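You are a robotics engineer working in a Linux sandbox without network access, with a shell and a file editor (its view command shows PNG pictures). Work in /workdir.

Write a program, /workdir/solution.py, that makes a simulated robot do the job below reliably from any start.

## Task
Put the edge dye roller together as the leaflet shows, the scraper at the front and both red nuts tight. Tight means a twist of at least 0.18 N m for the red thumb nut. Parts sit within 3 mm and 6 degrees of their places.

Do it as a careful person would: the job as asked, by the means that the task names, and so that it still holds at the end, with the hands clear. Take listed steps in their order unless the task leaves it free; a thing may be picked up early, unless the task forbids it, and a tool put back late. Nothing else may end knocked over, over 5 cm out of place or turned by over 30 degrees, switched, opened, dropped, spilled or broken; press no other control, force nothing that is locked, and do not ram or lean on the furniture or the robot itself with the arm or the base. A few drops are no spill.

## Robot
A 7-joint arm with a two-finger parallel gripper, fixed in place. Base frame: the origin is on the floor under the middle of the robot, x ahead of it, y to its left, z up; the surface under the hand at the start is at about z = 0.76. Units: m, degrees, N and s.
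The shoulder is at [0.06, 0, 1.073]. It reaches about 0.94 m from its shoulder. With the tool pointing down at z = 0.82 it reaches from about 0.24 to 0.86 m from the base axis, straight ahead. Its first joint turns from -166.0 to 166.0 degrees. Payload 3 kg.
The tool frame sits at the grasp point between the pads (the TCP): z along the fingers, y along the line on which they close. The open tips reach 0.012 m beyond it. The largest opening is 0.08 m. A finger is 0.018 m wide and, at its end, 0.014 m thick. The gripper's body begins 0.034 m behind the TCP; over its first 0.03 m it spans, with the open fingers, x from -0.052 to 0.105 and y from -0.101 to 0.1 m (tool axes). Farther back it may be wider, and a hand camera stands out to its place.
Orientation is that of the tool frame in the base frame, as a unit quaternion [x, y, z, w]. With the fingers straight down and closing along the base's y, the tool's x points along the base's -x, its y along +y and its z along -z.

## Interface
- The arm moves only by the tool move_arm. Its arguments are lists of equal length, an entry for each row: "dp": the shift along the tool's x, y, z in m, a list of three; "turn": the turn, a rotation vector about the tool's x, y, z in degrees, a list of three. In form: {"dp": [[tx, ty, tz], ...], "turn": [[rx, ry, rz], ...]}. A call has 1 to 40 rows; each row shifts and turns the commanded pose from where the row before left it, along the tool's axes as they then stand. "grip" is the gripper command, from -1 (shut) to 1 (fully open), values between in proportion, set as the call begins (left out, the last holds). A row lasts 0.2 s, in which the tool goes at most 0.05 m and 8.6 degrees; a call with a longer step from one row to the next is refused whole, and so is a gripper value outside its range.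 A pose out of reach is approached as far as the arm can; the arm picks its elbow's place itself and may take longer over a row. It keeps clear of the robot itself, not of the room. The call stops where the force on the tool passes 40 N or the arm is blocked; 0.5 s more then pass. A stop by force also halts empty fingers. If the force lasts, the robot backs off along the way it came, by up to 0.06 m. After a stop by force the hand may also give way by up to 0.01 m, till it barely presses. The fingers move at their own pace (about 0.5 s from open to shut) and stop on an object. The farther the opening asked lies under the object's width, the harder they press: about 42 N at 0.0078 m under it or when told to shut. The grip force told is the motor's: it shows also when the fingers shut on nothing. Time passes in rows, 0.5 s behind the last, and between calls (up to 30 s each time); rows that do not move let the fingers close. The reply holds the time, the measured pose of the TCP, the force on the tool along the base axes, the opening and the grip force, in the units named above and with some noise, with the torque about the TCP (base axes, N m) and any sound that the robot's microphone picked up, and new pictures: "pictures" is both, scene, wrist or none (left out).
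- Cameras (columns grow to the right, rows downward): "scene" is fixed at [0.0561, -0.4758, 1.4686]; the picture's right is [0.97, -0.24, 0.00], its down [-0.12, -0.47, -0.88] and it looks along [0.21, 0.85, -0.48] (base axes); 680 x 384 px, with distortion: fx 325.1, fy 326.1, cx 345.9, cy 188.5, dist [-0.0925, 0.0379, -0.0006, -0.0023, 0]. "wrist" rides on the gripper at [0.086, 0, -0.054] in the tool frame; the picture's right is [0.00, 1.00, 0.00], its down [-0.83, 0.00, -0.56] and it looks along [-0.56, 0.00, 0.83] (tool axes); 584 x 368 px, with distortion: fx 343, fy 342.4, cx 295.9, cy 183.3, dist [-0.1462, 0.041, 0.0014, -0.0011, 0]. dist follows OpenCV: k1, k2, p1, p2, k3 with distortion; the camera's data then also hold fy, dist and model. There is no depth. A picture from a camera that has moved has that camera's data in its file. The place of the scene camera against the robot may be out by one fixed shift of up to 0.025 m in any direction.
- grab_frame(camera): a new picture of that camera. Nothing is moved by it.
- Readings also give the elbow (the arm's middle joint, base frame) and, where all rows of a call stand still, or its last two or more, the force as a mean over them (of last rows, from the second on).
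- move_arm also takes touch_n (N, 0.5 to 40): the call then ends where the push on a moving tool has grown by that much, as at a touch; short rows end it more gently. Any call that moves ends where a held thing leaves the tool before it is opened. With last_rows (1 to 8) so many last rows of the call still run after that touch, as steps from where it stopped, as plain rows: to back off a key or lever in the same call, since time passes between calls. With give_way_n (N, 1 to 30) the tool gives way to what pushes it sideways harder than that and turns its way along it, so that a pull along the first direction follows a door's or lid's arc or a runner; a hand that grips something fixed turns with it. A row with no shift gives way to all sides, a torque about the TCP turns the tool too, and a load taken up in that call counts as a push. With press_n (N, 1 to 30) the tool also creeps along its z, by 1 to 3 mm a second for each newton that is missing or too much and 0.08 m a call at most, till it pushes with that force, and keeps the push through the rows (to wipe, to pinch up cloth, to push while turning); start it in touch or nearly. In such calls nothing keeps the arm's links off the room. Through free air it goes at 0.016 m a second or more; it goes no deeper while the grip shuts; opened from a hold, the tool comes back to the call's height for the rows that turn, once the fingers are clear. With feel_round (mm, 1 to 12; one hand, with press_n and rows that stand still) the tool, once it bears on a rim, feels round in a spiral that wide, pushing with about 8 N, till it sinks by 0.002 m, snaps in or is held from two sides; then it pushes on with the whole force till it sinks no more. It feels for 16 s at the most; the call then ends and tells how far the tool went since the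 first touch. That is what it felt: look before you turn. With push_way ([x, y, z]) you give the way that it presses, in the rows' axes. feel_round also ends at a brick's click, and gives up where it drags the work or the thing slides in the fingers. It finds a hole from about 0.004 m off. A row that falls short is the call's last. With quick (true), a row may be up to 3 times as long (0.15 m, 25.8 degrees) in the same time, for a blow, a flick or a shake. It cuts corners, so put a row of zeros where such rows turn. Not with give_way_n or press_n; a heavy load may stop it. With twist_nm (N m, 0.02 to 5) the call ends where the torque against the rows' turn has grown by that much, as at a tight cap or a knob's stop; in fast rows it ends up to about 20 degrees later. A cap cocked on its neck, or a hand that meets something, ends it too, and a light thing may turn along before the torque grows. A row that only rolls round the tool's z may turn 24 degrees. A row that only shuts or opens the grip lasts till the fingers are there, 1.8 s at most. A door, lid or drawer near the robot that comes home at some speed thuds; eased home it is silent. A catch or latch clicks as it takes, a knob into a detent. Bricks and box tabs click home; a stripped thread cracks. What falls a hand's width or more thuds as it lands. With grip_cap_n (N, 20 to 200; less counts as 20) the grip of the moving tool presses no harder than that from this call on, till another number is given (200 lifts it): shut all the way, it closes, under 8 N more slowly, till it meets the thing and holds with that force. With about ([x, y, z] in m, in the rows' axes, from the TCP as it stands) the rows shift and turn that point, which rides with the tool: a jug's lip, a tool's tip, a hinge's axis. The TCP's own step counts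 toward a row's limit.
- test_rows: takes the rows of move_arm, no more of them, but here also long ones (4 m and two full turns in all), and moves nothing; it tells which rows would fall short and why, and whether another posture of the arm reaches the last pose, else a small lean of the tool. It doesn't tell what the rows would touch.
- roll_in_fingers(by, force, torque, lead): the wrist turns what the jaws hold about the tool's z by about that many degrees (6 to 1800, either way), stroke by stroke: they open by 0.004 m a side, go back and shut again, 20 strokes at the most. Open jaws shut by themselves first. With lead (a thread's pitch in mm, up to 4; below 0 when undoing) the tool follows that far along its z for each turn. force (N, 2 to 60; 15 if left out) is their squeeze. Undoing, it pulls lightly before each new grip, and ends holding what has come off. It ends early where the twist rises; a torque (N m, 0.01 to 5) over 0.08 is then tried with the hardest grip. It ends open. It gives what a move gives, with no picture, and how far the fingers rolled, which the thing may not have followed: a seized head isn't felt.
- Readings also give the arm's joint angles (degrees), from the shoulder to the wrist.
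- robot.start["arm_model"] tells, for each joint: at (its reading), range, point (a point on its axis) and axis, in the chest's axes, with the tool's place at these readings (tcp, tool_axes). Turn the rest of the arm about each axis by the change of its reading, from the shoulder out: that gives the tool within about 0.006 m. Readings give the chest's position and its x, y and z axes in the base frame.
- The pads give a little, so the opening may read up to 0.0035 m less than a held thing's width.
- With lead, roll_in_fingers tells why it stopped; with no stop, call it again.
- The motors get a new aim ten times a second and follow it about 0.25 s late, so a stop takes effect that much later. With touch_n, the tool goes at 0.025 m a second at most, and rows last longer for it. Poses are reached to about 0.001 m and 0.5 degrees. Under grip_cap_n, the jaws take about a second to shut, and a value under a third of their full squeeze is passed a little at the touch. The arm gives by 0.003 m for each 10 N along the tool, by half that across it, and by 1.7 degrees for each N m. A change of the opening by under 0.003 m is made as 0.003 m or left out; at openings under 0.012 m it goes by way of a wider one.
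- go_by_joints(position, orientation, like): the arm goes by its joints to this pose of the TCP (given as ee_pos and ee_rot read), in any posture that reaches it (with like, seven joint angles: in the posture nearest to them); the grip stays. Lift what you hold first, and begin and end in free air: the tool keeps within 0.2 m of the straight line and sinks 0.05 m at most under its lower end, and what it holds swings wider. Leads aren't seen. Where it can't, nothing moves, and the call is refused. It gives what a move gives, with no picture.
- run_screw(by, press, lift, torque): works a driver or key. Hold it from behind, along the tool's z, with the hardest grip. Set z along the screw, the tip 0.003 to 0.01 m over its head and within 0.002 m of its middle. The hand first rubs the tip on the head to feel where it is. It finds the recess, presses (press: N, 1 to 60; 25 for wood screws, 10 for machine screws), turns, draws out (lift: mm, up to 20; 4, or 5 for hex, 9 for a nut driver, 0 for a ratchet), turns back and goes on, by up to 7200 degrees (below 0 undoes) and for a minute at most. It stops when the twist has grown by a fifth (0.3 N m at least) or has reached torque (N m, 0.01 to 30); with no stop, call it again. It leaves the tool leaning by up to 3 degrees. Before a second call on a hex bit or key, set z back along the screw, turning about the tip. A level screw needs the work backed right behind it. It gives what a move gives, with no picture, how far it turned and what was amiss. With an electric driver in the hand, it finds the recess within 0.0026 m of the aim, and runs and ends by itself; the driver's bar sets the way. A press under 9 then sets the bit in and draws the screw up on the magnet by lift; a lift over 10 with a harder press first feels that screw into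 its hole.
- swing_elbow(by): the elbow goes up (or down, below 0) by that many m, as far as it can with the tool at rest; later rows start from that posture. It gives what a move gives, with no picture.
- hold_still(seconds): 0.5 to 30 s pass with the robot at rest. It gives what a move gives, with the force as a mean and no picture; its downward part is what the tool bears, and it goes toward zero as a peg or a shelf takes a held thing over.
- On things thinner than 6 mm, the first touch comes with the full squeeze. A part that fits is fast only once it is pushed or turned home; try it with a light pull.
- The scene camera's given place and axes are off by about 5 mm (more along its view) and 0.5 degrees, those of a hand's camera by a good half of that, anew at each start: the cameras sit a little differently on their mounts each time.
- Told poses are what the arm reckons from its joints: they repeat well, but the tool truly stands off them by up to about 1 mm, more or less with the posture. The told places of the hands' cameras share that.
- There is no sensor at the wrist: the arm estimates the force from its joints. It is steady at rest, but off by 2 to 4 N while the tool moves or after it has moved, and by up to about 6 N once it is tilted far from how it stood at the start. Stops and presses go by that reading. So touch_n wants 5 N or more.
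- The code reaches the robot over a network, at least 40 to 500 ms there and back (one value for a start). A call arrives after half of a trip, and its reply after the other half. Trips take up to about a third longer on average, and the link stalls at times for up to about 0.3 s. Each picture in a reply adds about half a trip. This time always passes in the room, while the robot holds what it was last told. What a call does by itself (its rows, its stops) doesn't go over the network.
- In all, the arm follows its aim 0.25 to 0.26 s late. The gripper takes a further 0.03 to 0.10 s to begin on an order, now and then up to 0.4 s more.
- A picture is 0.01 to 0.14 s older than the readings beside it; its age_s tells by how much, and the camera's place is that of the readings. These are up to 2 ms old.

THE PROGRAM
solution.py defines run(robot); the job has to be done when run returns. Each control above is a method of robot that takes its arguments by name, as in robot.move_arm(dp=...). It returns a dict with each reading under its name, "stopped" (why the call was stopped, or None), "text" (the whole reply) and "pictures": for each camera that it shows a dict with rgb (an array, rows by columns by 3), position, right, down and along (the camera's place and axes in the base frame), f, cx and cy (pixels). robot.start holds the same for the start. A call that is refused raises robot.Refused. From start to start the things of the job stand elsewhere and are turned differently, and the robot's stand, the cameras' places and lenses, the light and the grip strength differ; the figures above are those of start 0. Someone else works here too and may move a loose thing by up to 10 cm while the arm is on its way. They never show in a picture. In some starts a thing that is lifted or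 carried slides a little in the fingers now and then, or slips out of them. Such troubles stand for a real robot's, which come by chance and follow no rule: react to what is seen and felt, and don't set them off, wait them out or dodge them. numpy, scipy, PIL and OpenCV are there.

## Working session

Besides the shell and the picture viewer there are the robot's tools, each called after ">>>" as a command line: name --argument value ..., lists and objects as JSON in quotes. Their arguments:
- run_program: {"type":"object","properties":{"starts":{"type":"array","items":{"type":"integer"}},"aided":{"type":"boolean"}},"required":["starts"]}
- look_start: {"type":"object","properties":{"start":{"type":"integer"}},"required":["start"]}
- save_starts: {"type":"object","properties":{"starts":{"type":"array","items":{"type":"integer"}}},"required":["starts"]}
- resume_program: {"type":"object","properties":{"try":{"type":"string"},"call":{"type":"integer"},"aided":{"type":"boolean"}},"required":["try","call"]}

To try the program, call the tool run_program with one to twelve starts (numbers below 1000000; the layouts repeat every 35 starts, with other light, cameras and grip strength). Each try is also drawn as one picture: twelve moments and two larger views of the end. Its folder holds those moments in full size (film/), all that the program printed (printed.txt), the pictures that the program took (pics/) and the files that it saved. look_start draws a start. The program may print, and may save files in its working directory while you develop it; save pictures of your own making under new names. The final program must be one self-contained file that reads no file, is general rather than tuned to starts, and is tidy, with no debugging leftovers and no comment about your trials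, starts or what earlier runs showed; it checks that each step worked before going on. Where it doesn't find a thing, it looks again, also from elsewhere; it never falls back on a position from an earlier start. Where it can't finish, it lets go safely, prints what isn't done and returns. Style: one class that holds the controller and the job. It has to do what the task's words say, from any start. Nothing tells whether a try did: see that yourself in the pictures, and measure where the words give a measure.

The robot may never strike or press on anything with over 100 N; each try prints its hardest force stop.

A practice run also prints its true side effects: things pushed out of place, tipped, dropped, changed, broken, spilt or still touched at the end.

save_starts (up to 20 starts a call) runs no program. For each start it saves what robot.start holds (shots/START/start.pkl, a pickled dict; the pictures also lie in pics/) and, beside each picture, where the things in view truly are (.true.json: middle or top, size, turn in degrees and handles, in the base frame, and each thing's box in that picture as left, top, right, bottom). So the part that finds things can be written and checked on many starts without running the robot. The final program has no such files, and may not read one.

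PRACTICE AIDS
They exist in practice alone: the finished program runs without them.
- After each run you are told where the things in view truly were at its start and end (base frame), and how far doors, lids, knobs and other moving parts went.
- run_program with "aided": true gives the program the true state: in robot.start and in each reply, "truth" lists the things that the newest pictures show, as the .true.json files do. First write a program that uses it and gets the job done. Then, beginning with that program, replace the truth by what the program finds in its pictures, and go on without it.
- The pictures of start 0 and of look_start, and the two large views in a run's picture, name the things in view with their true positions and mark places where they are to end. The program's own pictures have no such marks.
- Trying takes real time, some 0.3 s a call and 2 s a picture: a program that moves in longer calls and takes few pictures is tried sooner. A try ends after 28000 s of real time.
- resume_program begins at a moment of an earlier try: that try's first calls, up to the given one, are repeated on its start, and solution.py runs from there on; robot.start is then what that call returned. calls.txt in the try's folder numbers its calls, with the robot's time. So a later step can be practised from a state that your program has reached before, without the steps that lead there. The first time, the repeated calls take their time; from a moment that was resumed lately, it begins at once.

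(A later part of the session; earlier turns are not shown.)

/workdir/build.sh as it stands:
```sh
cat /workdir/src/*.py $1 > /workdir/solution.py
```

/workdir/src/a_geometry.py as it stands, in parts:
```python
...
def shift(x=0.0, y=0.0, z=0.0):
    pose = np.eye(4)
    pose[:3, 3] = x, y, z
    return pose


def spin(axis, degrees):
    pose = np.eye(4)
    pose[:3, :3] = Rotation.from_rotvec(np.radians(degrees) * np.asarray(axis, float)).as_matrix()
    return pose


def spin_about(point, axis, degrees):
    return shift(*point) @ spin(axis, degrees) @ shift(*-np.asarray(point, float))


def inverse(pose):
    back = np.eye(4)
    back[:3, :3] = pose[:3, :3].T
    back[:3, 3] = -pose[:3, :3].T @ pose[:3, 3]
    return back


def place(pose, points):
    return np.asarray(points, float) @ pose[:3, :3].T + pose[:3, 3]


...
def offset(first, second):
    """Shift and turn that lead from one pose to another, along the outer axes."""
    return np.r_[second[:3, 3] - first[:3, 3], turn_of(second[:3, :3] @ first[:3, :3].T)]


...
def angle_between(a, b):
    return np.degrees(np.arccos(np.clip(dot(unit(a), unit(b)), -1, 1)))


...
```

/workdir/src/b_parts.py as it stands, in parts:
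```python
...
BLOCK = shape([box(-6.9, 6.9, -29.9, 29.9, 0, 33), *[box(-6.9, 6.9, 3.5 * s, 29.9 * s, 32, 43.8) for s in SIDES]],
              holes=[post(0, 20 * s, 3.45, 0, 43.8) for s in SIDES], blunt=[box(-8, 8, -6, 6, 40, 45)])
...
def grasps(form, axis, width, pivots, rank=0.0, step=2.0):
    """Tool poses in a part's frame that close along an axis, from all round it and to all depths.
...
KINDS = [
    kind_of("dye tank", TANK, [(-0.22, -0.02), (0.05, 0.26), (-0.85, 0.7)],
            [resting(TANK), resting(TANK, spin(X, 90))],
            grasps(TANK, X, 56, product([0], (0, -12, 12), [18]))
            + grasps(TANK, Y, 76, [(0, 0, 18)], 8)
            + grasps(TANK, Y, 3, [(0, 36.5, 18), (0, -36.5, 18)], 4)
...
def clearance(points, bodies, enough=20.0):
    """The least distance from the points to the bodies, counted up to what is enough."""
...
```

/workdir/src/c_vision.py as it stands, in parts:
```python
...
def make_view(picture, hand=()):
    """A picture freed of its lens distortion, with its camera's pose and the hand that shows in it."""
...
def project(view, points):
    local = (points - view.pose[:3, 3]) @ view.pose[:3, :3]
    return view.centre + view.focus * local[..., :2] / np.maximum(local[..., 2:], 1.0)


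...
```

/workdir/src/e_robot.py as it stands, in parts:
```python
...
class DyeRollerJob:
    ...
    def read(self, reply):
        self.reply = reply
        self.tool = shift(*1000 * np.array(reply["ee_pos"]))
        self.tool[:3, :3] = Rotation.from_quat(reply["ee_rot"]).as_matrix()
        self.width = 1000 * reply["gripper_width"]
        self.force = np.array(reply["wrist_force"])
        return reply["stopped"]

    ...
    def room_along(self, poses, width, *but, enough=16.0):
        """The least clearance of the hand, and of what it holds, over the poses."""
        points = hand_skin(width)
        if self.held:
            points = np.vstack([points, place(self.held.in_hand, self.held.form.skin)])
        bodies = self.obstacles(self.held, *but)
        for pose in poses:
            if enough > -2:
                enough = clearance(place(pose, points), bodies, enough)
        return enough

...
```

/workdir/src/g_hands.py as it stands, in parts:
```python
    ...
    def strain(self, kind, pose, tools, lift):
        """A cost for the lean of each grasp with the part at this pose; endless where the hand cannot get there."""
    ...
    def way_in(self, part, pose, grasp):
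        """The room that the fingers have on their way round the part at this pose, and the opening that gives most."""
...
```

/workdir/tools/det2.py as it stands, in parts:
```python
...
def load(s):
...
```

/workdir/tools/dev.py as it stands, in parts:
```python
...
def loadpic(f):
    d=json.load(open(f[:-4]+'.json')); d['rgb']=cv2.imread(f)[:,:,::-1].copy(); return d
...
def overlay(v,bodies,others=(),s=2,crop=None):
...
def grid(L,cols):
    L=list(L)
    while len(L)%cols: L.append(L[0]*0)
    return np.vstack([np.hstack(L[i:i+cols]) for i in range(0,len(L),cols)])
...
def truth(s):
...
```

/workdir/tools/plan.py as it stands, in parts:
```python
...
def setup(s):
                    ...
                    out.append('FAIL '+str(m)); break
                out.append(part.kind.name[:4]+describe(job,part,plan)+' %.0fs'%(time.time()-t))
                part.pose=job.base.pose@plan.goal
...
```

```bash
cd /workdir && python - <<'E'
def sub(f,a,b):
    s=open(f).read(); assert a in s,(f,a); open(f,'w').write(s.replace(a,b))
sub('src/e_robot.py','''            if enough > -2:
                enough = clearance(place(pose, points), bodies, enough)''','''            enough = clearance(place(pose, points), bodies, enough)''')
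E
cd tools; sed -i "s/+' %.0fs'%(time.time()-t))/+(' %.0fs'%(time.time()-t) if time.time()-t>5 else ''))/; s/ at%s'%/ %s'%/" plan.py; export OMP_NUM_THREADS=1 OPENBLAS_NUM_THREADS=1; (timeout 560 python plan.py $(seq 2 2 34) > /tmp/a.txt 2>&1 &) ; time timeout 560 python plan.py $(seq 1 2 33) > /tmp/b.txt 2>&1; sleep 10; sort -n /tmp/a.txt /tmp/b.txt | sed 's/, /,/g; s/ lean/ l/g; s/ r8.0//g; s/stroke 0 180/S/g'
```

```text
1 dye  w56 c12 r7.9 o74 l18/17 [0,-3,28] | scra w48 c13 o66 l5/5 [0,-1,36] | bear w60 c8 o78 l6/5 [-2,0,34] | bear w60 c8 o78 l6/5 [2,0,34] | roll w16 c14 r3.2 o34 l0/0 [0,0,20] | fenc w60 c24 r4.2 o72 l29/30 [17,0,17] | thum w27 c9 o45 l5/5 [0,0,19] | S | thum w27 c26 r4.4 o45 l35/36 [-4,-2,26] | S
2 dye  w3 c21 o21 l20/11 [26,-2,30] | scra w48 c16 r3.9 o60 l4/5 [0,2,34] | bear w60 c8 o78 l5/5 [-2,0,34] | bear w60 c8 o78 l6/5 [-2,0,34] | roll w16 c14 r3.2 o34 l0/0 [0,0,20] | fenc w60 c14 r5.4 o72 l0/0 [14,0,15] | thum w27 c9 o45 l5/6 [0,0,19] | S | thum w27 c10 r7.2 o45 l11/12 [0,0,19] | S
3 dye  w56 c17 o74 l0/0 [0,0,32] | scra w48 c13 o66 l3/5 [0,1,36] | bear w60 c9 o78 l5/5 [2,0,34] | NOGRASP | FAIL no way to grip the bearing block | roll w16 c14 r3.2 o34 l0/0 [0,0,20] | fenc w60 c14 r5.4 o72 l0/0 [14,0,15] | thum w27 c9 o45 l1/0 [0,0,18] | S | thum w27 c9 r7.4 o45 l7/6 [0,0,19] | S
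4 dye  w56 c13 o74 l17/17 [0,-3,28] | scra w48 c13 o66 l5/5 [0,1,36] | bear w60 c9 o78 l5/5 [-2,0,34] | bear w60 c10 o78 l14/5 [2,0,34] | roll w16 c14 r3.2 o34 l0/0 [0,0,20] | fenc w60 c24 r7.3 o78 l29/30 [15,0,19] | thum w27 c10 r4.8 o45 l5/5 [0,0,16] | S | thum w27 c14 r3.7 o45 l18/18 [1,0,16] | S
5 dye  w56 c15 r3.3 o74 l18/17 [0,-3,28] | scra w48 c13 o66 l2/5 [0,1,36] | bear w60 c8 o78 l5/5 [-2,0,34] | bear w60 c9 o78 l6/5 [2,0,34] | roll w16 c14 r3.2 o34 l0/0 [0,0,20] | fencPARK w11 c32 r3.3 o29 l30/29 [18,-21,22] 6s | fenc w60 c16 r4.1 o78 l11/11 [15,0,15] | thum w27 c9 r7.7 o45 l0/0 [0,0,18] | S | thum w27 c30 o45 l42/42 [-5,-3,25] | stroke 3 54
6 dye  w56 c15 o74 l5/5 [0,-1,30] | scra w48 c13 o66 l5/5 [0,1,36] | bear w60 c8 o78 l5/5 [2,0,34] | bear w60 c10 r5.8 o72 l6/5 [-1,0,36] | roll w16 c14 r3.2 o34 l0/0 [0,0,20] | fenc w60 c15 r5.3 o72 l0/0 [18,0,15] | thum w27 c9 o45 l5/5 [0,0,19] | S | thum w27 c15 r6.4 o45 l23/23 [0,0,19] | S
7 dye  w56 c13 o74 l11/11 [0,-2,30] | scra w48 c13 o66 l5/5 [0,1,36] | bear w60 c9 o78 l12/5 [0,0,34] | bear w60 c10 o78 l16/11 [4,0,34] | roll w16 c14 r3.2 o34 l0/0 [0,0,20] | fenc w60 c17 r6.0 o78 l12/11 [16,0,18] | thum w27 c9 r7.8 o45 l0/0 [0,0,18] | S | thum w27 c26 r3.2 o45 l36/36 [-3,-1,24] | S
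8 dye  w56 c12 o74 l11/11 [0,-2,30] | scra w48 c13 o66 l5/5 [0,-1,36] | bear w60 c9 r7.2 o78 l0/0 [0,0,34] | bear w14 c17 o32 l0/0 [0,0,46] | roll w16 c14 r3.2 o34 l0/0 [0,0,20] | fenc w11 c38 r5.2 o29 l18/17 [18,-18,23] | thum w27 c9 o45 l0/0 [0,0,18] | S | thum w27 c15 r6.1 o45 l24/23 [0,0,19] | S
9 dye  w56 c13 o74 l11/11 [0,-2,30] | scra w48 c13 o66 l4/5 [0,1,36] | bear w60 c8 o78 l0/0 [0,0,34] | bear w60 c8 o78 l6/5 [2,0,34] | roll w16 c14 r3.2 o34 l0/0 [0,0,20] | fenc w60 c16 r5.3 o78 l0/0 [14,0,15] | thum w27 c9 r7.3 o45 l0/0 [0,0,18] | S | thum w27 c11 o45 l11/12 [0,0,21] | S
10 dye  w56 c13 o74 l18/17 [0,-3,28] | scra w48 c13 o66 l6/5 [0,1,36] | bear w60 c8 o78 l5/5 [-2,0,34] | bear w60 c10 r6.2 o78 l5/5 [-2,0,36] | roll w16 c15 r3.2 o34 l0/0 [0,0,20] | fenc w60 c14 r5.0 o72 l0/0 [14,0,15] | thum w27 c8 r6.4 o45 l0/0 [0,0,16] | S | thum w27 c10 o45 l12/12 [0,0,19] | S
11 dye  w56 c15 r3.5 o74 l18/17 [0,-3,28] | scra w48 c13 o66 l5/5 [0,-1,36] | bear w60 c8 o78 l5/5 [-2,0,34] | bear w60 c8 o78 l6/5 [2,0,34] | roll w16 c14 r3.2 o34 l0/0 [0,0,20] | fenc w60 c15 r5.0 o72 l6/5 [15,0,16] | thum w27 c9 o45 l0/0 [0,0,18] | S | thum w27 c13 r6.8 o45 l18/18 [0,0,19] | S
12 dye  w56 c12 o74 l12/11 [0,-2,30] | scra w48 c13 o66 l5/5 [0,-1,36] | bear w60 c9 o78 l5/5 [2,0,34] | bear w60 c9 o78 l6/5 [-2,0,34] | roll w16 c14 r3.2 o34 l0/0 [0,0,20] | fenc w60 c31 r2.4 o78 l35/36 [24,0,16] | thum w27 c9 r5.8 o39 l0/0 [0,0,16] | S | thum w27 c15 r6.8 o45 l25/23 [0,0,19] | S
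13 dye  w56 c14 r5.5 o68 l11/11 [0,-2,30] | scra w48 c13 o66 l3/5 [0,1,36] | bear w60 c9 r7.2 o78 l5/5 [-2,0,36] | bear w60 c9 o78 l6/5 [2,0,34] | roll w16 c15 r3.2 o34 l0/0 [0,0,20] | fenc w60 c15 r4.6 o72 l5/5 [13,0,15] | thum w27 c9 r6.1 o45 l0/0 [0,0,16] | S | thum w27 c14 r5.5 o45 l18/18 [0,0,19] | S
14 dye  w56 c12 o74 l17/17 [0,-3,28] | scra w48 c13 o66 l3/5 [0,1,36] | bear w60 c9 o78 l0/0 [0,0,34] | FAIL the bearing block was not found | roll w16 c14 r3.2 o34 l0/0 [0,0,20] | fenc w60 c29 r7.8 o78 l29/30 [14,0,22] | thum w27 c9 r7.7 o45 l0/0 [0,0,18] | S | thum w27 c15 r5.8 o39 l24/23 [0,0,19] | S
15 dye  w56 c13 o74 l11/11 [0,-2,30] | scra w48 c13 o66 l6/5 [0,-1,36] | bear w60 c8 o78 l0/0 [0,0,34] 5s | bear w14 c17 o32 l0/0 [0,0,46] | roll w16 c14 r3.2 o34 l0/0 [0,0,20] | fenc w60 c15 r5.2 o72 l0/0 [14,0,15] | thum w27 c9 r7.5 o45 l5/5 [0,0,19] | S | thum w27 c15 r4.4 o45 l18/18 [0,0,19] | S
16 dye  w56 c11 o74 l17/17 [0,-3,28] | scra w48 c13 o66 l5/5 [0,-1,36] | bear w60 c8 o78 l6/5 [2,0,34] | bear w60 c8 o78 l6/5 [-2,0,34] | roll w16 c14 r3.2 o34 l0/0 [0,0,20] | fenc w60 c16 r4.8 o72 l5/5 [13,0,16] | thum w27 c9 o45 l0/0 [0,0,18] | S | thum w27 c15 r6.3 o45 l24/23 [0,0,19] | S
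17 dye  w3 c18 o21 l0/0 [0,-36,24] | scra w48 c13 o66 l2/5 [0,-1,36] | bear w60 c8 o78 l6/5 [-2,0,34] | bear w60 c9 r7.3 o78 l5/5 [-2,0,36] | roll w16 c14 r3.2 o34 l0/0 [0,0,20] | fenc w60 c17 r6.1 o78 l18/11 [16,0,18] | thum w27 c8 r6.6 o45 l1/0 [0,0,16] | S | thum w27 c9 r6.3 o45 l0/0 [0,0,16] | S
18 dye  w56 c12 o74 l12/11 [0,-2,30] | scra w48 c17 r3.5 o55 l5/5 [0,-1,36] | bear w60 c8 o78 l5/5 [2,0,34] | bear w60 c9 o78 l6/5 [2,0,34] | roll w16 c14 r3.2 o34 l0/0 [0,0,20] | fenc w60 c16 r4.7 o72 l0/0 [14,0,15] | thum w27 c9 r7.5 o45 l5/5 [0,0,19] | S | thum w27 c10 r7.0 o45 l11/12 [0,0,19] | S
19 dye  w56 c12 o74 l18/17 [0,-3,28] | scra w48 c14 r6.5 o66 l4/5 [0,-2,34] | bear w60 c8 o78 l5/5 [2,0,34] | bear w60 c9 o78 l6/5 [-2,0,34] | roll w16 c16 r2.8 o23 l12/0 [0,4,20] | fenc w60 c14 r5.0 o72 l0/0 [14,0,15] | thum w27 c9 r7.4 o45 l0/0 [0,0,18] | S | thum w27 c15 r5.3 o39 l23/23 [0,0,19] | S
20 dye  w56 c13 o74 l11/11 [0,-2,30] | scra w48 c13 o66 l4/5 [0,1,36] | bear w60 c8 o78 l6/5 [2,0,34] | bear w60 c9 o78 l6/5 [2,0,34] | roll w16 c14 r3.2 o34 l0/0 [0,0,20] | fenc w60 c14 r4.8 o72 l0/0 [14,0,15] | thum w27 c10 r6.0 o45 l5/5 [0,0,19] | S | thum w27 c12 r4.4 o45 l11/12 [0,0,19] | S
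21 dye  w56 c12 o74 l18/17 [0,-3,28] | scra w48 c13 o66 l4/5 [0,1,36] | bear w60 c8 o78 l5/5 [-2,0,34] | bear w60 c8 o78 l6/5 [-2,0,34] | roll w16 c14 r3.2 o34 l0/0 [0,0,20] | fenc w60 c17 r3.5 o67 l0/0 [14,0,15] | thum w27 c9 r7.4 o45 l0/0 [0,0,18] | S | thum w27 c27 r3.7 o45 l36/36 [-4,-2,26] | S
22 dye  w3 c18 o21 l0/0 [0,-36,24] | scra w48 c13 o66 l6/5 [0,-1,36] | bear w60 c9 o78 l5/5 [2,0,34] | bear w60 c9 o78 l5/5 [2,0,34] | roll w16 c14 r3.2 o34 l0/0 [0,0,20] | fenc w60 c14 r4.7 o72 l0/0 [14,0,15] | thum w27 c9 o45 l0/0 [0,0,18] | S | thum w27 c10 r7.1 o45 l12/12 [0,0,19] | S
23 dye  w56 c13 o74 l11/11 [0,-2,30] | scra w48 c13 o66 l4/5 [0,1,36] | bear w60 c9 o78 l0/0 [0,0,34] | bear w60 c9 r7.6 o78 l5/5 [-2,0,34] | roll w16 c14 r3.2 o34 l0/0 [0,0,20] | fenc w60 c13 r6.5 o78 l0/0 [14,0,15] | thum w27 c8 r6.5 o45 l0/0 [0,0,16] | S | thum w27 c14 r7.3 o45 l24/24 [0,0,19] | S
24 dye  w56 c14 r6.0 o68 l11/11 [0,-2,30] | scra w48 c13 o66 l3/5 [0,1,36] | bear w60 c8 o78 l5/5 [2,0,34] | bear w60 c9 r7.6 o78 l0/0 [0,0,34] | roll w16 c14 r3.2 o34 l0/0 [0,0,20] | fenc w60 c14 r5.2 o72 l0/0 [14,0,15] | thum w27 c9 r7.9 o45 l0/0 [0,0,18] | S | thum w27 c10 r7.1 o45 l12/12 [0,0,19] | S
25 dye  w56 c13 r5.4 o68 l12/11 [0,-2,30] | scra w48 c13 o66 l5/5 [0,-1,36] | bear w60 c8 o78 l5/5 [-2,0,34] | bear w60 c8 o78 l5/5 [2,0,34] | roll w16 c14 r3.2 o34 l0/0 [0,0,20] | fenc w60 c19 r3.8 o78 l18/17 [17,0,17] | thum w27 c8 r6.7 o45 l0/0 [0,0,16] | S | thum w27 c26 r3.6 o45 l36/36 [-3,-1,24] | S
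26 dye  w56 c16 r3.5 o63 l11/11 [0,-2,30] | scra w48 c13 o66 l4/5 [0,-1,36] | bear w60 c8 r7.0 o78 l5/5 [2,0,34] | bear w60 c9 o78 l5/5 [-2,0,34] | roll w16 c14 r3.2 o34 l0/0 [0,0,20] | fenc w11 c49 o29 l5/5 [18,-16,26] | thum w27 c9 r7.8 o45 l0/0 [0,0,18] | S | thum w27 c15 o45 l24/23 [-1,0,21] | S
27 dye  w56 c16 r4.6 o68 l4/5 [0,-1,30] | scra w48 c13 o66 l4/5 [0,1,36] | bear w60 c9 o78 l5/5 [-2,0,34] | bear w60 c10 o78 l5/5 [-2,0,36] | roll w16 c14 r3.2 o34 l0/0 [0,0,20] | fenc w60 c14 r5.1 o72 l0/0 [14,0,15] | thum w27 c9 r7.9 o45 l6/5 [0,0,19] | S | thum w27 c9 o45 l6/6 [0,0,19] | S
28 dye  w3 c18 o21 l0/0 [0,-36,24] | scra w48 c13 o66 l5/5 [0,1,36] | bear w60 c9 o78 l0/0 [0,0,34] | bear w60 c9 o78 l5/5 [-2,0,34] | roll w16 c14 r3.2 o34 l0/0 [0,0,20] | fenc w60 c14 r4.9 o72 l0/0 [14,0,15] | thum w27 c9 r7.6 o45 l6/5 [0,0,19] | S | thum w27 c10 r7.0 o45 l12/12 [0,0,19] | S
29 dye  w56 c14 o74 l18/17 [0,-3,28] | scra w48 c13 o66 l6/5 [0,-1,36] | bear w60 c9 r7.5 o78 l0/0 [0,0,34] | bear w60 c9 o78 l6/5 [2,0,34] | roll w16 c14 r3.2 o34 l0/0 [0,0,20] | fenc w60 c18 r3.5 o67 l5/5 [23,0,15] | thum w27 c9 o45 l5/5 [0,0,19] | S | thum w27 c10 r7.4 o45 l12/12 [0,0,19] | S
30 dye  w56 c13 o74 l6/5 [0,-1,30] | scra w48 c15 r4.9 o60 l5/5 [0,2,34] | bear w60 c9 o78 l5/5 [2,0,34] | bear w60 c9 o78 l6/5 [-2,0,34] | roll w16 c14 r3.2 o34 l0/0 [0,0,20] | fenc w11 c39 o29 l12/11 [18,-17,26] | thum w27 c9 r7.6 o45 l5/5 [0,0,19] | S | thum w27 c29 r5.2 o45 l35/36 [-6,-3,28] | S
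31 dye  w56 c13 o74 l17/17 [0,-3,28] | scra w48 c13 o66 l3/5 [0,1,36] | bear w60 c9 o78 l0/0 [0,0,34] | bear w60 c9 o78 l6/5 [-2,0,34] | roll w16 c14 r3.2 o34 l0/0 [0,0,20] | fenc w60 c19 r3.4 o67 l18/18 [16,0,16] | thum w27 c9 r7.9 o45 l6/5 [0,0,19] | S | thum w27 c10 r7.7 o45 l12/12 [0,0,19] | S
32 dye  w56 c14 o74 l5/5 [0,-1,30] | scra w48 c13 o66 l4/5 [0,-1,36] | bear w60 c9 o78 l0/0 [0,0,34] | bear w60 c9 o78 l1/0 [0,0,34] | roll w16 c14 r3.2 o34 l0/0 [0,0,20] | fenc w60 c15 r4.4 o72 l0/0 [14,0,15] | thum w27 c9 o45 l1/0 [0,0,18] | S | thum w27 c18 r2.8 o34 l25/23 [2,0,16] | S
33 dye  w56 c15 o74 l6/5 [0,-1,30] | scra w3 c20 o21 l1/0 [0,0,34] | bear w60 c8 o78 l5/5 [-2,0,34] | bear w60 c11 r6.4 o78 l0/0 [0,0,38] | roll w16 c14 r3.2 o34 l0/0 [0,0,20] | fenc w60 c19 r2.2 o67 l0/0 [14,0,13] | thum w27 c9 r7.8 o45 l6/5 [0,0,19] | S | thum w27 c9 r6.0 o45 l0/0 [0,0,16] | S
34 dye  w56 c13 o74 l17/17 [0,-3,28] | scra w48 c13 o66 l6/5 [0,1,36] | bear w60 c9 o78 l1/0 [0,0,34] | bear w60 c11 r7.7 o78 l0/0 [0,0,40] | roll w16 c15 r3.2 o34 l0/0 [0,0,20] | fenc w60 c16 r5.0 o72 l11/12 [16,0,16] | thum w27 c9 o45 l6/5 [0,0,19] | S | thum w27 c10 r7.6 o45 l12/12 [0,0,19] | S
real	3m1.287s
user	2m58.482s
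sys	0m1.026s
```

```bash
cd /workdir/tools; export OMP_NUM_THREADS=1 OPENBLAS_NUM_THREADS=1; cat > t7.py <<'E'
from plan import *
job=setup(3); kind=KINDS[2]; part=job.parts[-1]
print(inverse(job.board)@part.pose)
tb,T=truth(3)
for t in T: print(t.name,t.tilt,offset(np.eye(4),inverse(tb)@t.pose))
c,roll=job.strain(kind,part.pose,kind.tools,50)
ok=np.flatnonzero(np.isfinite(c)); print(len(ok))
R=[(c[k]+kind.costs[k],job.way_in(part,part.pose,kind.grasps[k]),angle_between((part.pose@kind.tools[k])[:3,2],-Z),kind.grasps[k].width,kind.tools[k][:3,3]) for k in ok]
R.sort(key=lambda r:-r[1][0])
for r in R[:10]: print(r)
j,V=load(3)
cv2.imwrite('/workdir/view/a.png',grid([overlay(v,[part],s=1.2) for v in V[-4:-2]],2))
E
python t7.py
```

```text
[[  -0.06    0.18    0.98 -365.8 ]
 [   0.      0.98   -0.18   12.77]
 [  -1.     -0.01   -0.06   -2.01]
 [   0.      0.      0.      1.  ]]
tank 0 [   3.75 -113.33    0.     -0.     -0.   -124.  ]
scraper 0 [-260.  -90.    0.    0.    0.    0.]
block 0 [-171.61    8.29    0.      0.      0.    -48.  ]
block 90 [-342.73    8.29  -24.      0.      0.    174.  ]
roller 0 [169.92 -84.34  25.     0.     0.     0.  ]
plate 0 [169.92  20.31   0.     0.     0.     0.  ]
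nut 0 [270.33 -84.34  -0.5    0.     0.     0.  ]
nut 0 [275.28  15.36  -0.5    0.     0.     0.  ]
288
(np.float64(19.985350698617058), (0, 0), np.float64(50.654736310967806), 60, array([-5.88,  0.  ,  7.91]))
(np.float64(20.715671911461797), (0, 0), np.float64(50.654736310967806), 60, array([-7.05,  0.  ,  6.29]))
(np.float64(21.578271079567582), (0, 0), np.float64(50.654736310967806), 60, array([-8.23,  0.  ,  4.67]))
(np.float64(23.72966706634223), (0, 0), np.float64(50.654736310967806), 60, array([-9.4 ,  0.  ,  3.06]))
(np.float64(25.350774473448496), (0, 0), np.float64(50.654736310967806), 60, array([-10.58,   0.  ,   1.44]))
(np.float64(27.443280831801594), (0, 0), np.float64(50.654736310967806), 60, array([-11.76,   0.  ,  -0.18]))
(np.float64(17.52438726029046), (0, 0), np.float64(44.65510177136448), 60, array([-6.69,  0.  ,  8.57]))
(np.float64(18.264094105050695), (0, 0), np.float64(44.65510177136448), 60, array([-8.03,  0.  ,  7.08]))
(np.float64(20.044661055685303), (0, 0), np.float64(44.65510177136448), 60, array([-9.37,  0.  ,  5.6 ]))
(np.float64(21.321786020758722), (0, 0), np.float64(44.65510177136448), 60, array([-10.71,   0.  ,   4.11]))
```

View /workdir/view/a.png

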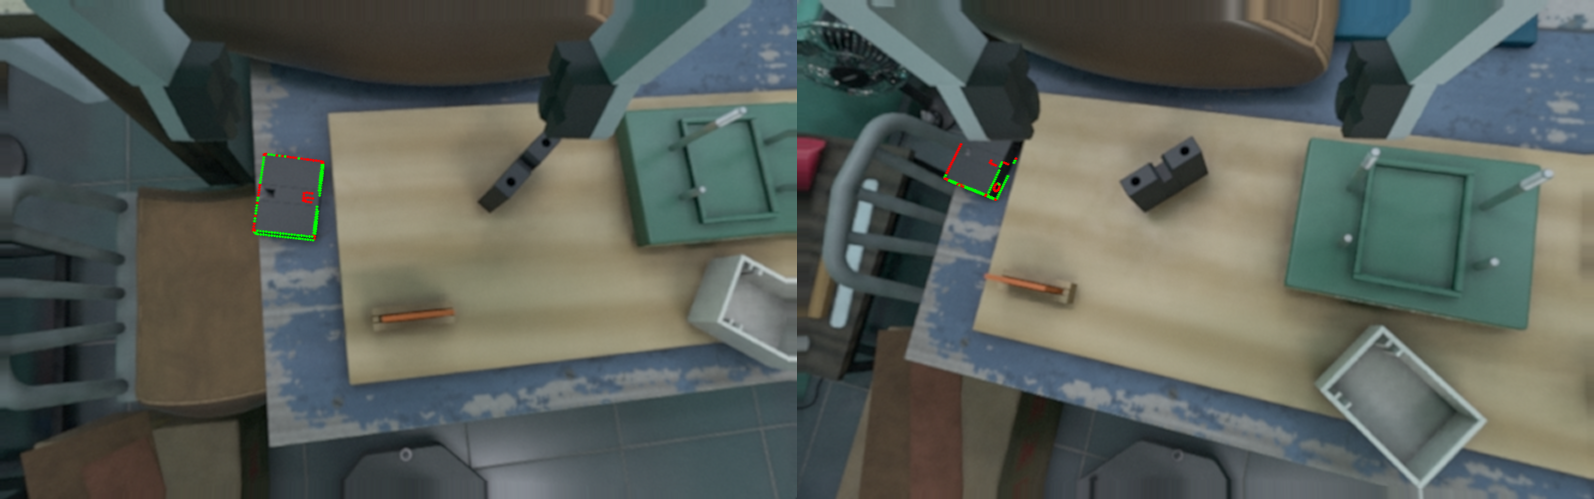

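```bash
cd /workdir/tools; export OMP_NUM_THREADS=1 OPENBLAS_NUM_THREADS=1; cat > t8.py <<'E'
from plan import *
def draw(v,board,s=1.0):
    im=overlay(v,[],s=s)[::-1,::-1].copy()
    for z,col in ((-9,(0,255,0)),(50,(0,0,255))):
        for y in (95,120,145):
            P=project(v,place(board,[(x,y,z) for x in range(-400,-80,10)]))
            for k,p in enumerate(P):
                if abs(p).max()<3000: cv2.circle(im,tuple(int(a*s) for a in p),3 if k%10==0 else 1,col,-1)
    return im[::-1,::-1].copy()
L=[]
for s in (3,5):
    job,V=load(s)
    L+=[draw(v,job.board) for v in (V[0],V[-4],V[-3])]
v=make_view(loadpic('/workdir/shots/5/pics/000_wrist.png')); 
cv2.imwrite('/workdir/view/a.png',grid(L,3))
E
python t8.py
```

```text
(no output)
```

View /workdir/view/a.png

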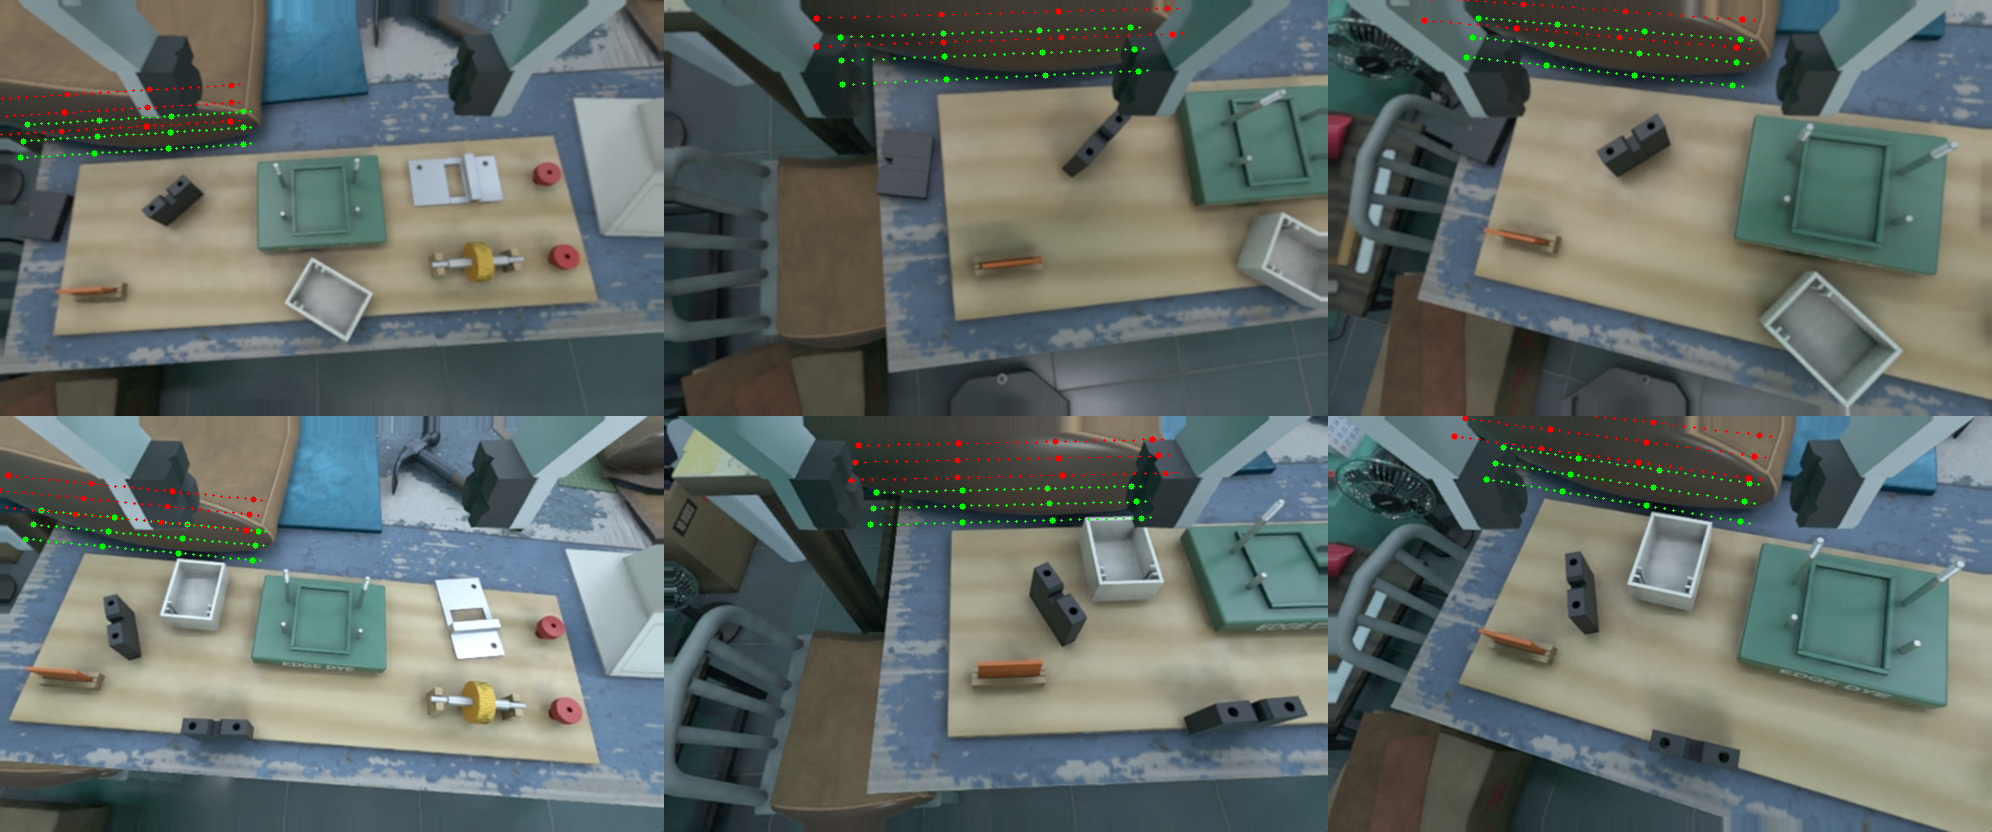

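```bash
cd /workdir && cat > tools/sub.py <<'E'
def sub(f,a,b):
    f='/workdir/src/'+[x for x in __import__('os').listdir('/workdir/src') if x.startswith(f)][0]
    s=open(f).read(); assert s.count(a)==1,(f,s.count(a),a); open(f,'w').write(s.replace(a,b))
E
cd tools; python - <<'E'
from sub import sub
sub('b_','''            grasps(BLOCK, X, 14, product([0], (-16, 0, 16), [30])) + grasps(BLOCK, Y, 60, product([0], [0], (16, 30))),''','''            grasps(BLOCK, X, 14, product([0], (-16, 0, 16), [30])) + grasps(BLOCK, Y, 60, product([0], [0], (16, 30)))
            + grasps(BLOCK, Z, 44, [(0, 0, 21.9)], 4, 1.0),''')
E
export OMP_NUM_THREADS=1 OPENBLAS_NUM_THREADS=1; python - <<'E'
from plan import *
P=pickle.load(open('/workdir/view/parts3.pkl','rb'))
k,p=P[-1]
job=setup(3)
q=inverse(job.board)@p@spin_about(BLOCK.middle,X,180)
q=shift(-342.7,8.3,-2)@spin(Z,170)@spin(Y,90)@shift(0,0,-22); print(q)
P[-1]=(k,job.board@q); pickle.dump(P,open('/workdir/view/parts3.pkl','wb'))
E
time python plan.py 3
```

```text
[[  -0.     -0.17   -0.98 -321.03]
 [   0.     -0.98    0.17    4.48]
 [  -1.      0.      0.     -2.  ]
 [   0.      0.      0.      1.  ]]
3 dye  w56 c17 r8.0 o74 lean0/0 [0, 0, 32] | scra w48 c13 r8.0 o66 lean3/5 [0, 1, 36] | bear w60 c9 r8.0 o78 lean5/5 [2, 0, 34] | bearPARK w44 c34 r2.0 o62 lean0/0 [-13, 0, 22] 13s | bear w60 c34 r3.8 o78 lean53/36 [-8, 0, 41] | roll w16 c14 r3.2 o34 lean0/0 [0, 0, 20] | fenc w60 c14 r5.4 o72 lean0/0 [14, 0, 15] | thum w27 c9 r8.0 o45 lean1/0 [0, 0, 18] | stroke 0 180 | thum w27 c9 r7.4 o45 lean7/6 [0, 0, 19] | stroke 0 180
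real	0m21.520s
user	0m20.745s
sys	0m0.771s
```

```bash
cd /workdir && sh build.sh
```

```text
(no output)
```

>>> run_program --starts '[3,8,2,5]' --aided true

```text
start 3: the program ran to its end; ended at 644 s after 202 calls; force stops 0; side effects: none; picture: runs/020_start3/film.png
truly, at the start (base frame, m): dye tank middle [0.528, 0.212, 0.784], turned -169.0 degrees; orange scraper middle [0.358, 0.415, 0.788], turned -45.0 degrees; bearing block middle [0.49, 0.422, 0.791], turned -93.0 degrees; bearing block middle [0.369, 0.543, 0.767], turned 129.0 degrees; brass roller middle [0.666, 0.115, 0.794], turned -45.0 degrees; fence plate middle [0.74, 0.189, 0.777], turned -45.0 degrees; red thumb nut middle [0.737, 0.044, 0.781], turned -45.0 degrees; red thumb nut middle [0.811, 0.111, 0.781], turned -45.0 degrees; dye roller base middle [0.606, 0.295, 0.81], turned -45.0 degrees; dye roller board middle [0.585, 0.274, 0.778], turned -45.0 degrees
truly, at the end (base frame, m): dye tank middle [0.407, 0.465, 0.807], turned 30.0 degrees; orange scraper middle [0.358, 0.415, 0.788], turned -45.0 degrees; bearing block middle [0.49, 0.422, 0.791], turned -93.0 degrees; bearing block middle [0.369, 0.543, 0.767], turned 129.0 degrees; brass roller middle [0.666, 0.115, 0.794], turned -45.0 degrees; fence plate middle [0.74, 0.189, 0.777], turned -45.0 degrees; red thumb nut middle [0.737, 0.044, 0.781], turned -45.0 degrees; red thumb nut middle [0.811, 0.111, 0.781], turned -45.0 degrees; suede shoulder bag middle [0.63, 0.719, 0.788]; dye roller base middle [0.606, 0.295, 0.81], turned -45.0 degrees; dye roller board middle [0.585, 0.274, 0.778], turned -45.0 degrees
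[c30 p15] PARK dye tank 30.84 3.74 74 [  0.    25.38   3.14  32.85  32.85 -85.58] [-245.51  -24.37   38.02   61.5   -80.21  -80.22]
[c53 p22] PARK dye tank 26.65 8.0 74 [  0.    11.89  28.71  98.86 -98.86  44.01] [-150.    -80.47    0.     -0.      0.01 -135.05]
[c56 p23] MISHAP the dye tank is not where it was
[c70 p29] PARK dye tank 26.81 8.0 74 [  0.    11.89  28.71  98.86 -98.86  44.01] [-150.19  -80.19   -0.45   -0.     -0.   -135.13]
[c73 p30] MISHAP the dye tank is not where it was
[c87 p36] PARK dye tank 26.86 8.0 74 [  0.    11.89  28.71  98.86 -98.86  44.01] [-150.08  -80.38   -0.56   -0.     -0.   -135.13]
[c90 p37] MISHAP the dye tank is not where it was
[c104 p43] PARK dye tank 26.83 8.0 74 [  0.    11.89  28.71  98.86 -98.86  44.01] [-150.11  -80.34   -0.49   -0.     -0.   -135.1 ]
[c107 p44] MISHAP the dye tank is not where it was
[c121 p50] PARK dye tank 26.85 8.0 74 [  0.    11.89  28.71  98.86 -98.86  44.01] [-150.07  -80.31   -0.53   -0.     -0.   -135.11]
[c124 p51] MISHAP the dye tank is not where it was
[c138 p57] PARK dye tank 26.76 8.0 74 [  0.    11.89  28.71  98.86 -98.86  44.01] [-150.38  -80.15   -0.45   -0.     -0.   -135.12]
[c141 p58] MISHAP the dye tank is not where it was
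[c155 p64] PARK dye tank 26.86 8.0 74 [  0.    11.89  28.71  98.86 -98.86  44.01] [-150.32  -80.47   -0.54   -0.     -0.   -135.09]
[c158 p65] MISHAP the dye tank is not where it was
[c172 p71] PARK dye tank 26.9 8.0 74 [  0.    11.89  28.71  98.86 -98.86  44.01] [-150.01  -80.48   -0.7    -0.     -0.   -135.08]
[c175 p72] MISHAP the dye tank is not where it was
[c189 p78] PARK dye tank 26.82 8.0 74 [  0.    11.89  28.71  98.86 -98.86  44.01] [-150.02  -80.33   -0.57   -0.     -0.   -135.1 ]
[c192 p79] MISHAP the dye tank is not where it was
Not finished: the dye tank is not in its place

start 8: the program ran to its end; ended at 833 s after 314 calls; force stops 0; side effects: none; picture: runs/020_start8/film.png
truly, at the start (base frame, m): dye tank middle [0.443, 0.506, 0.784], turned -65.0 degrees; orange scraper middle [0.358, 0.557, 0.788], turned -45.0 degrees; bearing block middle [0.467, 0.403, 0.791], turned -77.0 degrees; bearing block middle [0.539, 0.552, 0.791], turned 36.0 degrees; brass roller middle [0.666, 0.256, 0.794], turned -45.0 degrees; fence plate middle [0.718, 0.355, 0.777], turned 42.0 degrees; red thumb nut middle [0.737, 0.186, 0.781], turned -45.0 degrees; red thumb nut middle [0.81, 0.232, 0.781], turned -28.0 degrees
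truly, at the end (base frame, m): dye tank middle [0.443, 0.506, 0.784], turned -65.0 degrees; orange scraper middle [0.358, 0.557, 0.788], turned -45.0 degrees; bearing block middle [0.467, 0.403, 0.791], turned -77.0 degrees; bearing block middle [0.426, 0.626, 0.791], turned 60.0 degrees; brass roller middle [0.666, 0.256, 0.794], turned -45.0 degrees; fence plate middle [0.718, 0.355, 0.777], turned 42.0 degrees; red thumb nut middle [0.737, 0.186, 0.781], turned -45.0 degrees; red thumb nut middle [0.81, 0.232, 0.781], turned -28.0 degrees; dye roller base middle [0.606, 0.437, 0.81], turned -45.0 degrees; dye roller board middle [0.585, 0.415, 0.778], turned -45.0 degrees; suede shoulder bag middle [0.63, 0.86, 0.788]; blue pounding board middle [0.735, 0.856, 0.765], turned -42.0 degrees
[c22 p11] NO GRASP dye tank
[c26 p13] PARK bearing block 6.64 8.0 32 [  0.     0.    26.   127.28 127.28   0.  ] [-260.      7.7    -0.01   -0.     -0.    104.85]
[c36 p14] MISHAP the bearing block slipped out of the fingers
[c50 p20] NO GRASP dye tank
[c54 p22] PARK bearing block 6.57 8.0 32 [   0.      0.     26.    127.28 -127.28    0.  ] [-260.08    7.65   -0.36    0.      0.    104.82]
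[c81 p29] NO GRASP dye tank
[c85 p31] PARK bearing block 6.56 8.0 78 [  0.   0.  34.   0. 180.   0.] [-260.08    7.65   -0.36    0.      0.    104.82]
[c109 p38] NO GRASP dye tank
[c113 p40] PARK bearing block 6.56 8.0 78 [  0.   0.  26. 180.   0.   0.] [-260.08    7.65   -0.36    0.      0.    104.82]
[c139 p47] NO GRASP dye tank
[c143 p49] PARK bearing block 9.5 8.0 32 [  0.     0.    26.   127.28 127.28   0.  ] [-260.08    7.65   -0.36    0.      0.    104.82]
[c168 p56] NO GRASP dye tank
[c172 p58] PARK bearing block 14.12 7.77 32 [   0.      1.85   35.71  117.56 -117.56   18.62] [-260.08    7.65   -0.36    0.      0.    104.82]
[c197 p65] NO GRASP dye tank
[c201 p67] PARK bearing block 14.71 7.33 32 [   0.     -1.85   35.71 -117.56  117.56   18.62] [-260.08    7.65   -0.36    0.      0.    104.82]
[c227 p74] NO GRASP dye tank
[c231 p76] PARK bearing block 15.13 8.0 78 [ -1.85   0.    21.71 177.78   0.    28.16] [-260.08    7.65   -0.36    0.      0.    104.82]
[c256 p83] NO GRASP dye tank
[c260 p85] PARK bearing block 16.47 8.0 78 [   1.66    0.     23.83   -0.   -168.     -0.  ] [-260.08    7.65   -0.36    0.      0.    104.82]
[c287 p92] NO GRASP dye tank
[c291 p94] PARK bearing block 16.82 7.27 32 [   0.     -1.85   35.71 -117.56 -117.56  -18.62] [-260.08    7.65   -0.36    0.      0.    104.82]
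Not finished: the dye tank is not in its place

start 2: the program ran to its end; ended at 112 s after 31 calls; force stops 0; side effects: dr tank is still touched; picture: runs/020_start2/film.png
truly, at the start (base frame, m): dye tank middle [0.438, 0.263, 0.783], turned 42.0 degrees; orange scraper middle [0.288, 0.486, 0.788], turned -45.0 degrees; bearing block middle [0.305, 0.566, 0.791], turned -28.0 degrees; bearing block middle [0.334, 0.442, 0.791], turned 124.0 degrees; brass roller middle [0.595, 0.186, 0.794], turned -45.0 degrees; fence plate middle [0.67, 0.26, 0.777], turned -45.0 degrees; red thumb nut middle [0.671, 0.135, 0.781], turned -43.0 degrees; red thumb nut middle [0.74, 0.182, 0.781], turned -45.0 degrees; dye roller base middle [0.535, 0.366, 0.81], turned -45.0 degrees; dye roller board middle [0.514, 0.345, 0.778], turned -45.0 degrees
truly, at the end (base frame, m): dye tank middle [0.291, 0.495, 0.855], turned 30.0 degrees; orange scraper middle [0.287, 0.486, 0.788], turned -45.0 degrees; bearing block middle [0.305, 0.566, 0.791], turned -28.0 degrees; bearing block middle [0.334, 0.442, 0.791], turned 124.0 degrees; brass roller middle [0.595, 0.186, 0.794], turned -45.0 degrees; fence plate middle [0.67, 0.26, 0.777], turned -45.0 degrees; red thumb nut middle [0.671, 0.135, 0.781], turned -43.0 degrees; red thumb nut middle [0.74, 0.182, 0.781], turned -45.0 degrees; dye roller board middle [0.514, 0.345, 0.778], turned -45.0 degrees; dye roller base middle [0.535, 0.366, 0.81], turned -45.0 degrees; suede shoulder bag middle [0.559, 0.79, 0.788]
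[c22 p11] PARK dye tank 26.86 8.0 74 [  0.    14.86   4.62  37.5   37.5  -84.22] [-245.52  -84.38   38.01   61.47  -80.24  -80.25]
[c30 p12] MISHAP the hand did not get there (None)
[c31 p12] ASIDE FAILED no place to set the dye tank down
Not finished: no place to set the dye tank down

start 5: the program ran to its end; ended at 880 s after 328 calls; force stops 0; side effects: none; picture: runs/020_start5/film.png
truly, at the start (base frame, m): dye tank middle [0.857, 0.03, 0.784], turned -90.0 degrees; orange scraper middle [0.747, 0.14, 0.788], turned -90.0 degrees; bearing block middle [0.705, -0.028, 0.791], turned -177.0 degrees; bearing block middle [0.804, 0.097, 0.791], turned -66.0 degrees; brass roller middle [0.752, -0.29, 0.794], turned -90.0 degrees; fence plate middle [0.867, -0.303, 0.777], turned -170.0 degrees; red thumb nut middle [0.752, -0.39, 0.781], turned -90.0 degrees; red thumb nut middle [0.852, -0.395, 0.781], turned -90.0 degrees
truly, at the end (base frame, m): dye tank middle [0.857, 0.03, 0.784], turned -90.0 degrees; orange scraper middle [0.747, 0.14, 0.788], turned -90.0 degrees; bearing block middle [0.705, -0.028, 0.791], turned -177.0 degrees; bearing block middle [0.844, 0.141, 0.791], turned -60.0 degrees; brass roller middle [0.752, -0.29, 0.794], turned -90.0 degrees; fence plate middle [0.867, -0.303, 0.777], turned -170.0 degrees; red thumb nut middle [0.752, -0.39, 0.781], turned -90.0 degrees; red thumb nut middle [0.852, -0.395, 0.781], turned -90.0 degrees; dye roller base middle [0.837, -0.12, 0.81], turned -90.0 degrees; dye roller board middle [0.807, -0.12, 0.778], turned -90.0 degrees; suede shoulder bag middle [1.154, 0.162, 0.788]; front D-ring middle [1.219, 0.203, 0.786], turned 74.0 degrees; blue pounding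 board middle [1.225, 0.085, 0.765], turned -87.0 degrees; letter b type middle [0.884, 0.035, 0.441], turned -90.0 degrees; letter a type middle [0.95, 0.164, 0.441], turned -90.0 degrees
[c22 p11] NO GRASP dye tank
[c26 p13] PARK bearing block 6.57 8.0 32 [   0.      0.     30.    127.28 -127.28    0.  ] [-260.      7.7    -0.02    0.     -0.     29.89]
[c50 p20] NO GRASP dye tank
[c54 p22] PARK bearing block 6.56 8.0 78 [  0.   0.  34. 180.   0.   0.] [-260.      7.7    -0.02    0.     -0.     29.89]
[c81 p29] NO GRASP dye tank
[c85 p31] PARK bearing block 6.56 8.0 78 [  0.   0.  34.   0. 180.   0.] [-260.      7.7    -0.02    0.     -0.     29.89]
[c99 p32] MISHAP the bearing block slipped out of the fingers
[c113 p38] NO GRASP dye tank
[c117 p40] PARK bearing block 14.91 8.0 32 [   0.      0.62   28.1  -117.56  117.56   18.62] [-259.92    8.43   -0.25    0.      0.     29.81]
[c145 p47] NO GRASP dye tank
[c149 p49] PARK bearing block 14.93 8.0 78 [  0.     0.    30.   176.07   0.    37.42] [-259.92    8.43   -0.25    0.      0.     29.81]
[c176 p56] NO GRASP dye tank
[c180 p58] PARK bearing block 15.13 8.0 78 [  0.   0.  30.   0. 156.   0.] [-259.92    8.43   -0.25    0.      0.     29.81]
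[c209 p65] NO GRASP dye tank
[c213 p67] PARK bearing block 21.58 8.0 78 [  0.   0.  34.   0. 180.   0.] [-259.92    8.43   -0.25    0.      0.     29.81]
[c239 p74] NO GRASP dye tank
[c243 p76] PARK bearing block 21.65 8.0 78 [  0.   0.  26. 180.   0.   0.] [-259.92    8.43   -0.25    0.      0.     29.81]
[c271 p83] NO GRASP dye tank
[c275 p85] PARK bearing block 23.0 8.0 32 [   0.      0.     20.    127.28 -127.28    0.  ] [-259.92    8.43   -0.25    0.      0.     29.81]
[c300 p92] NO GRASP dye tank
[c304 p94] PARK bearing block 24.65 8.0 32 [   0.      5.29   41.89 -102.8  -102.8   -39.46] [-259.92    8.43   -0.25    0.      0.     29.81]
Not finished: the dye tank is not in its place
```

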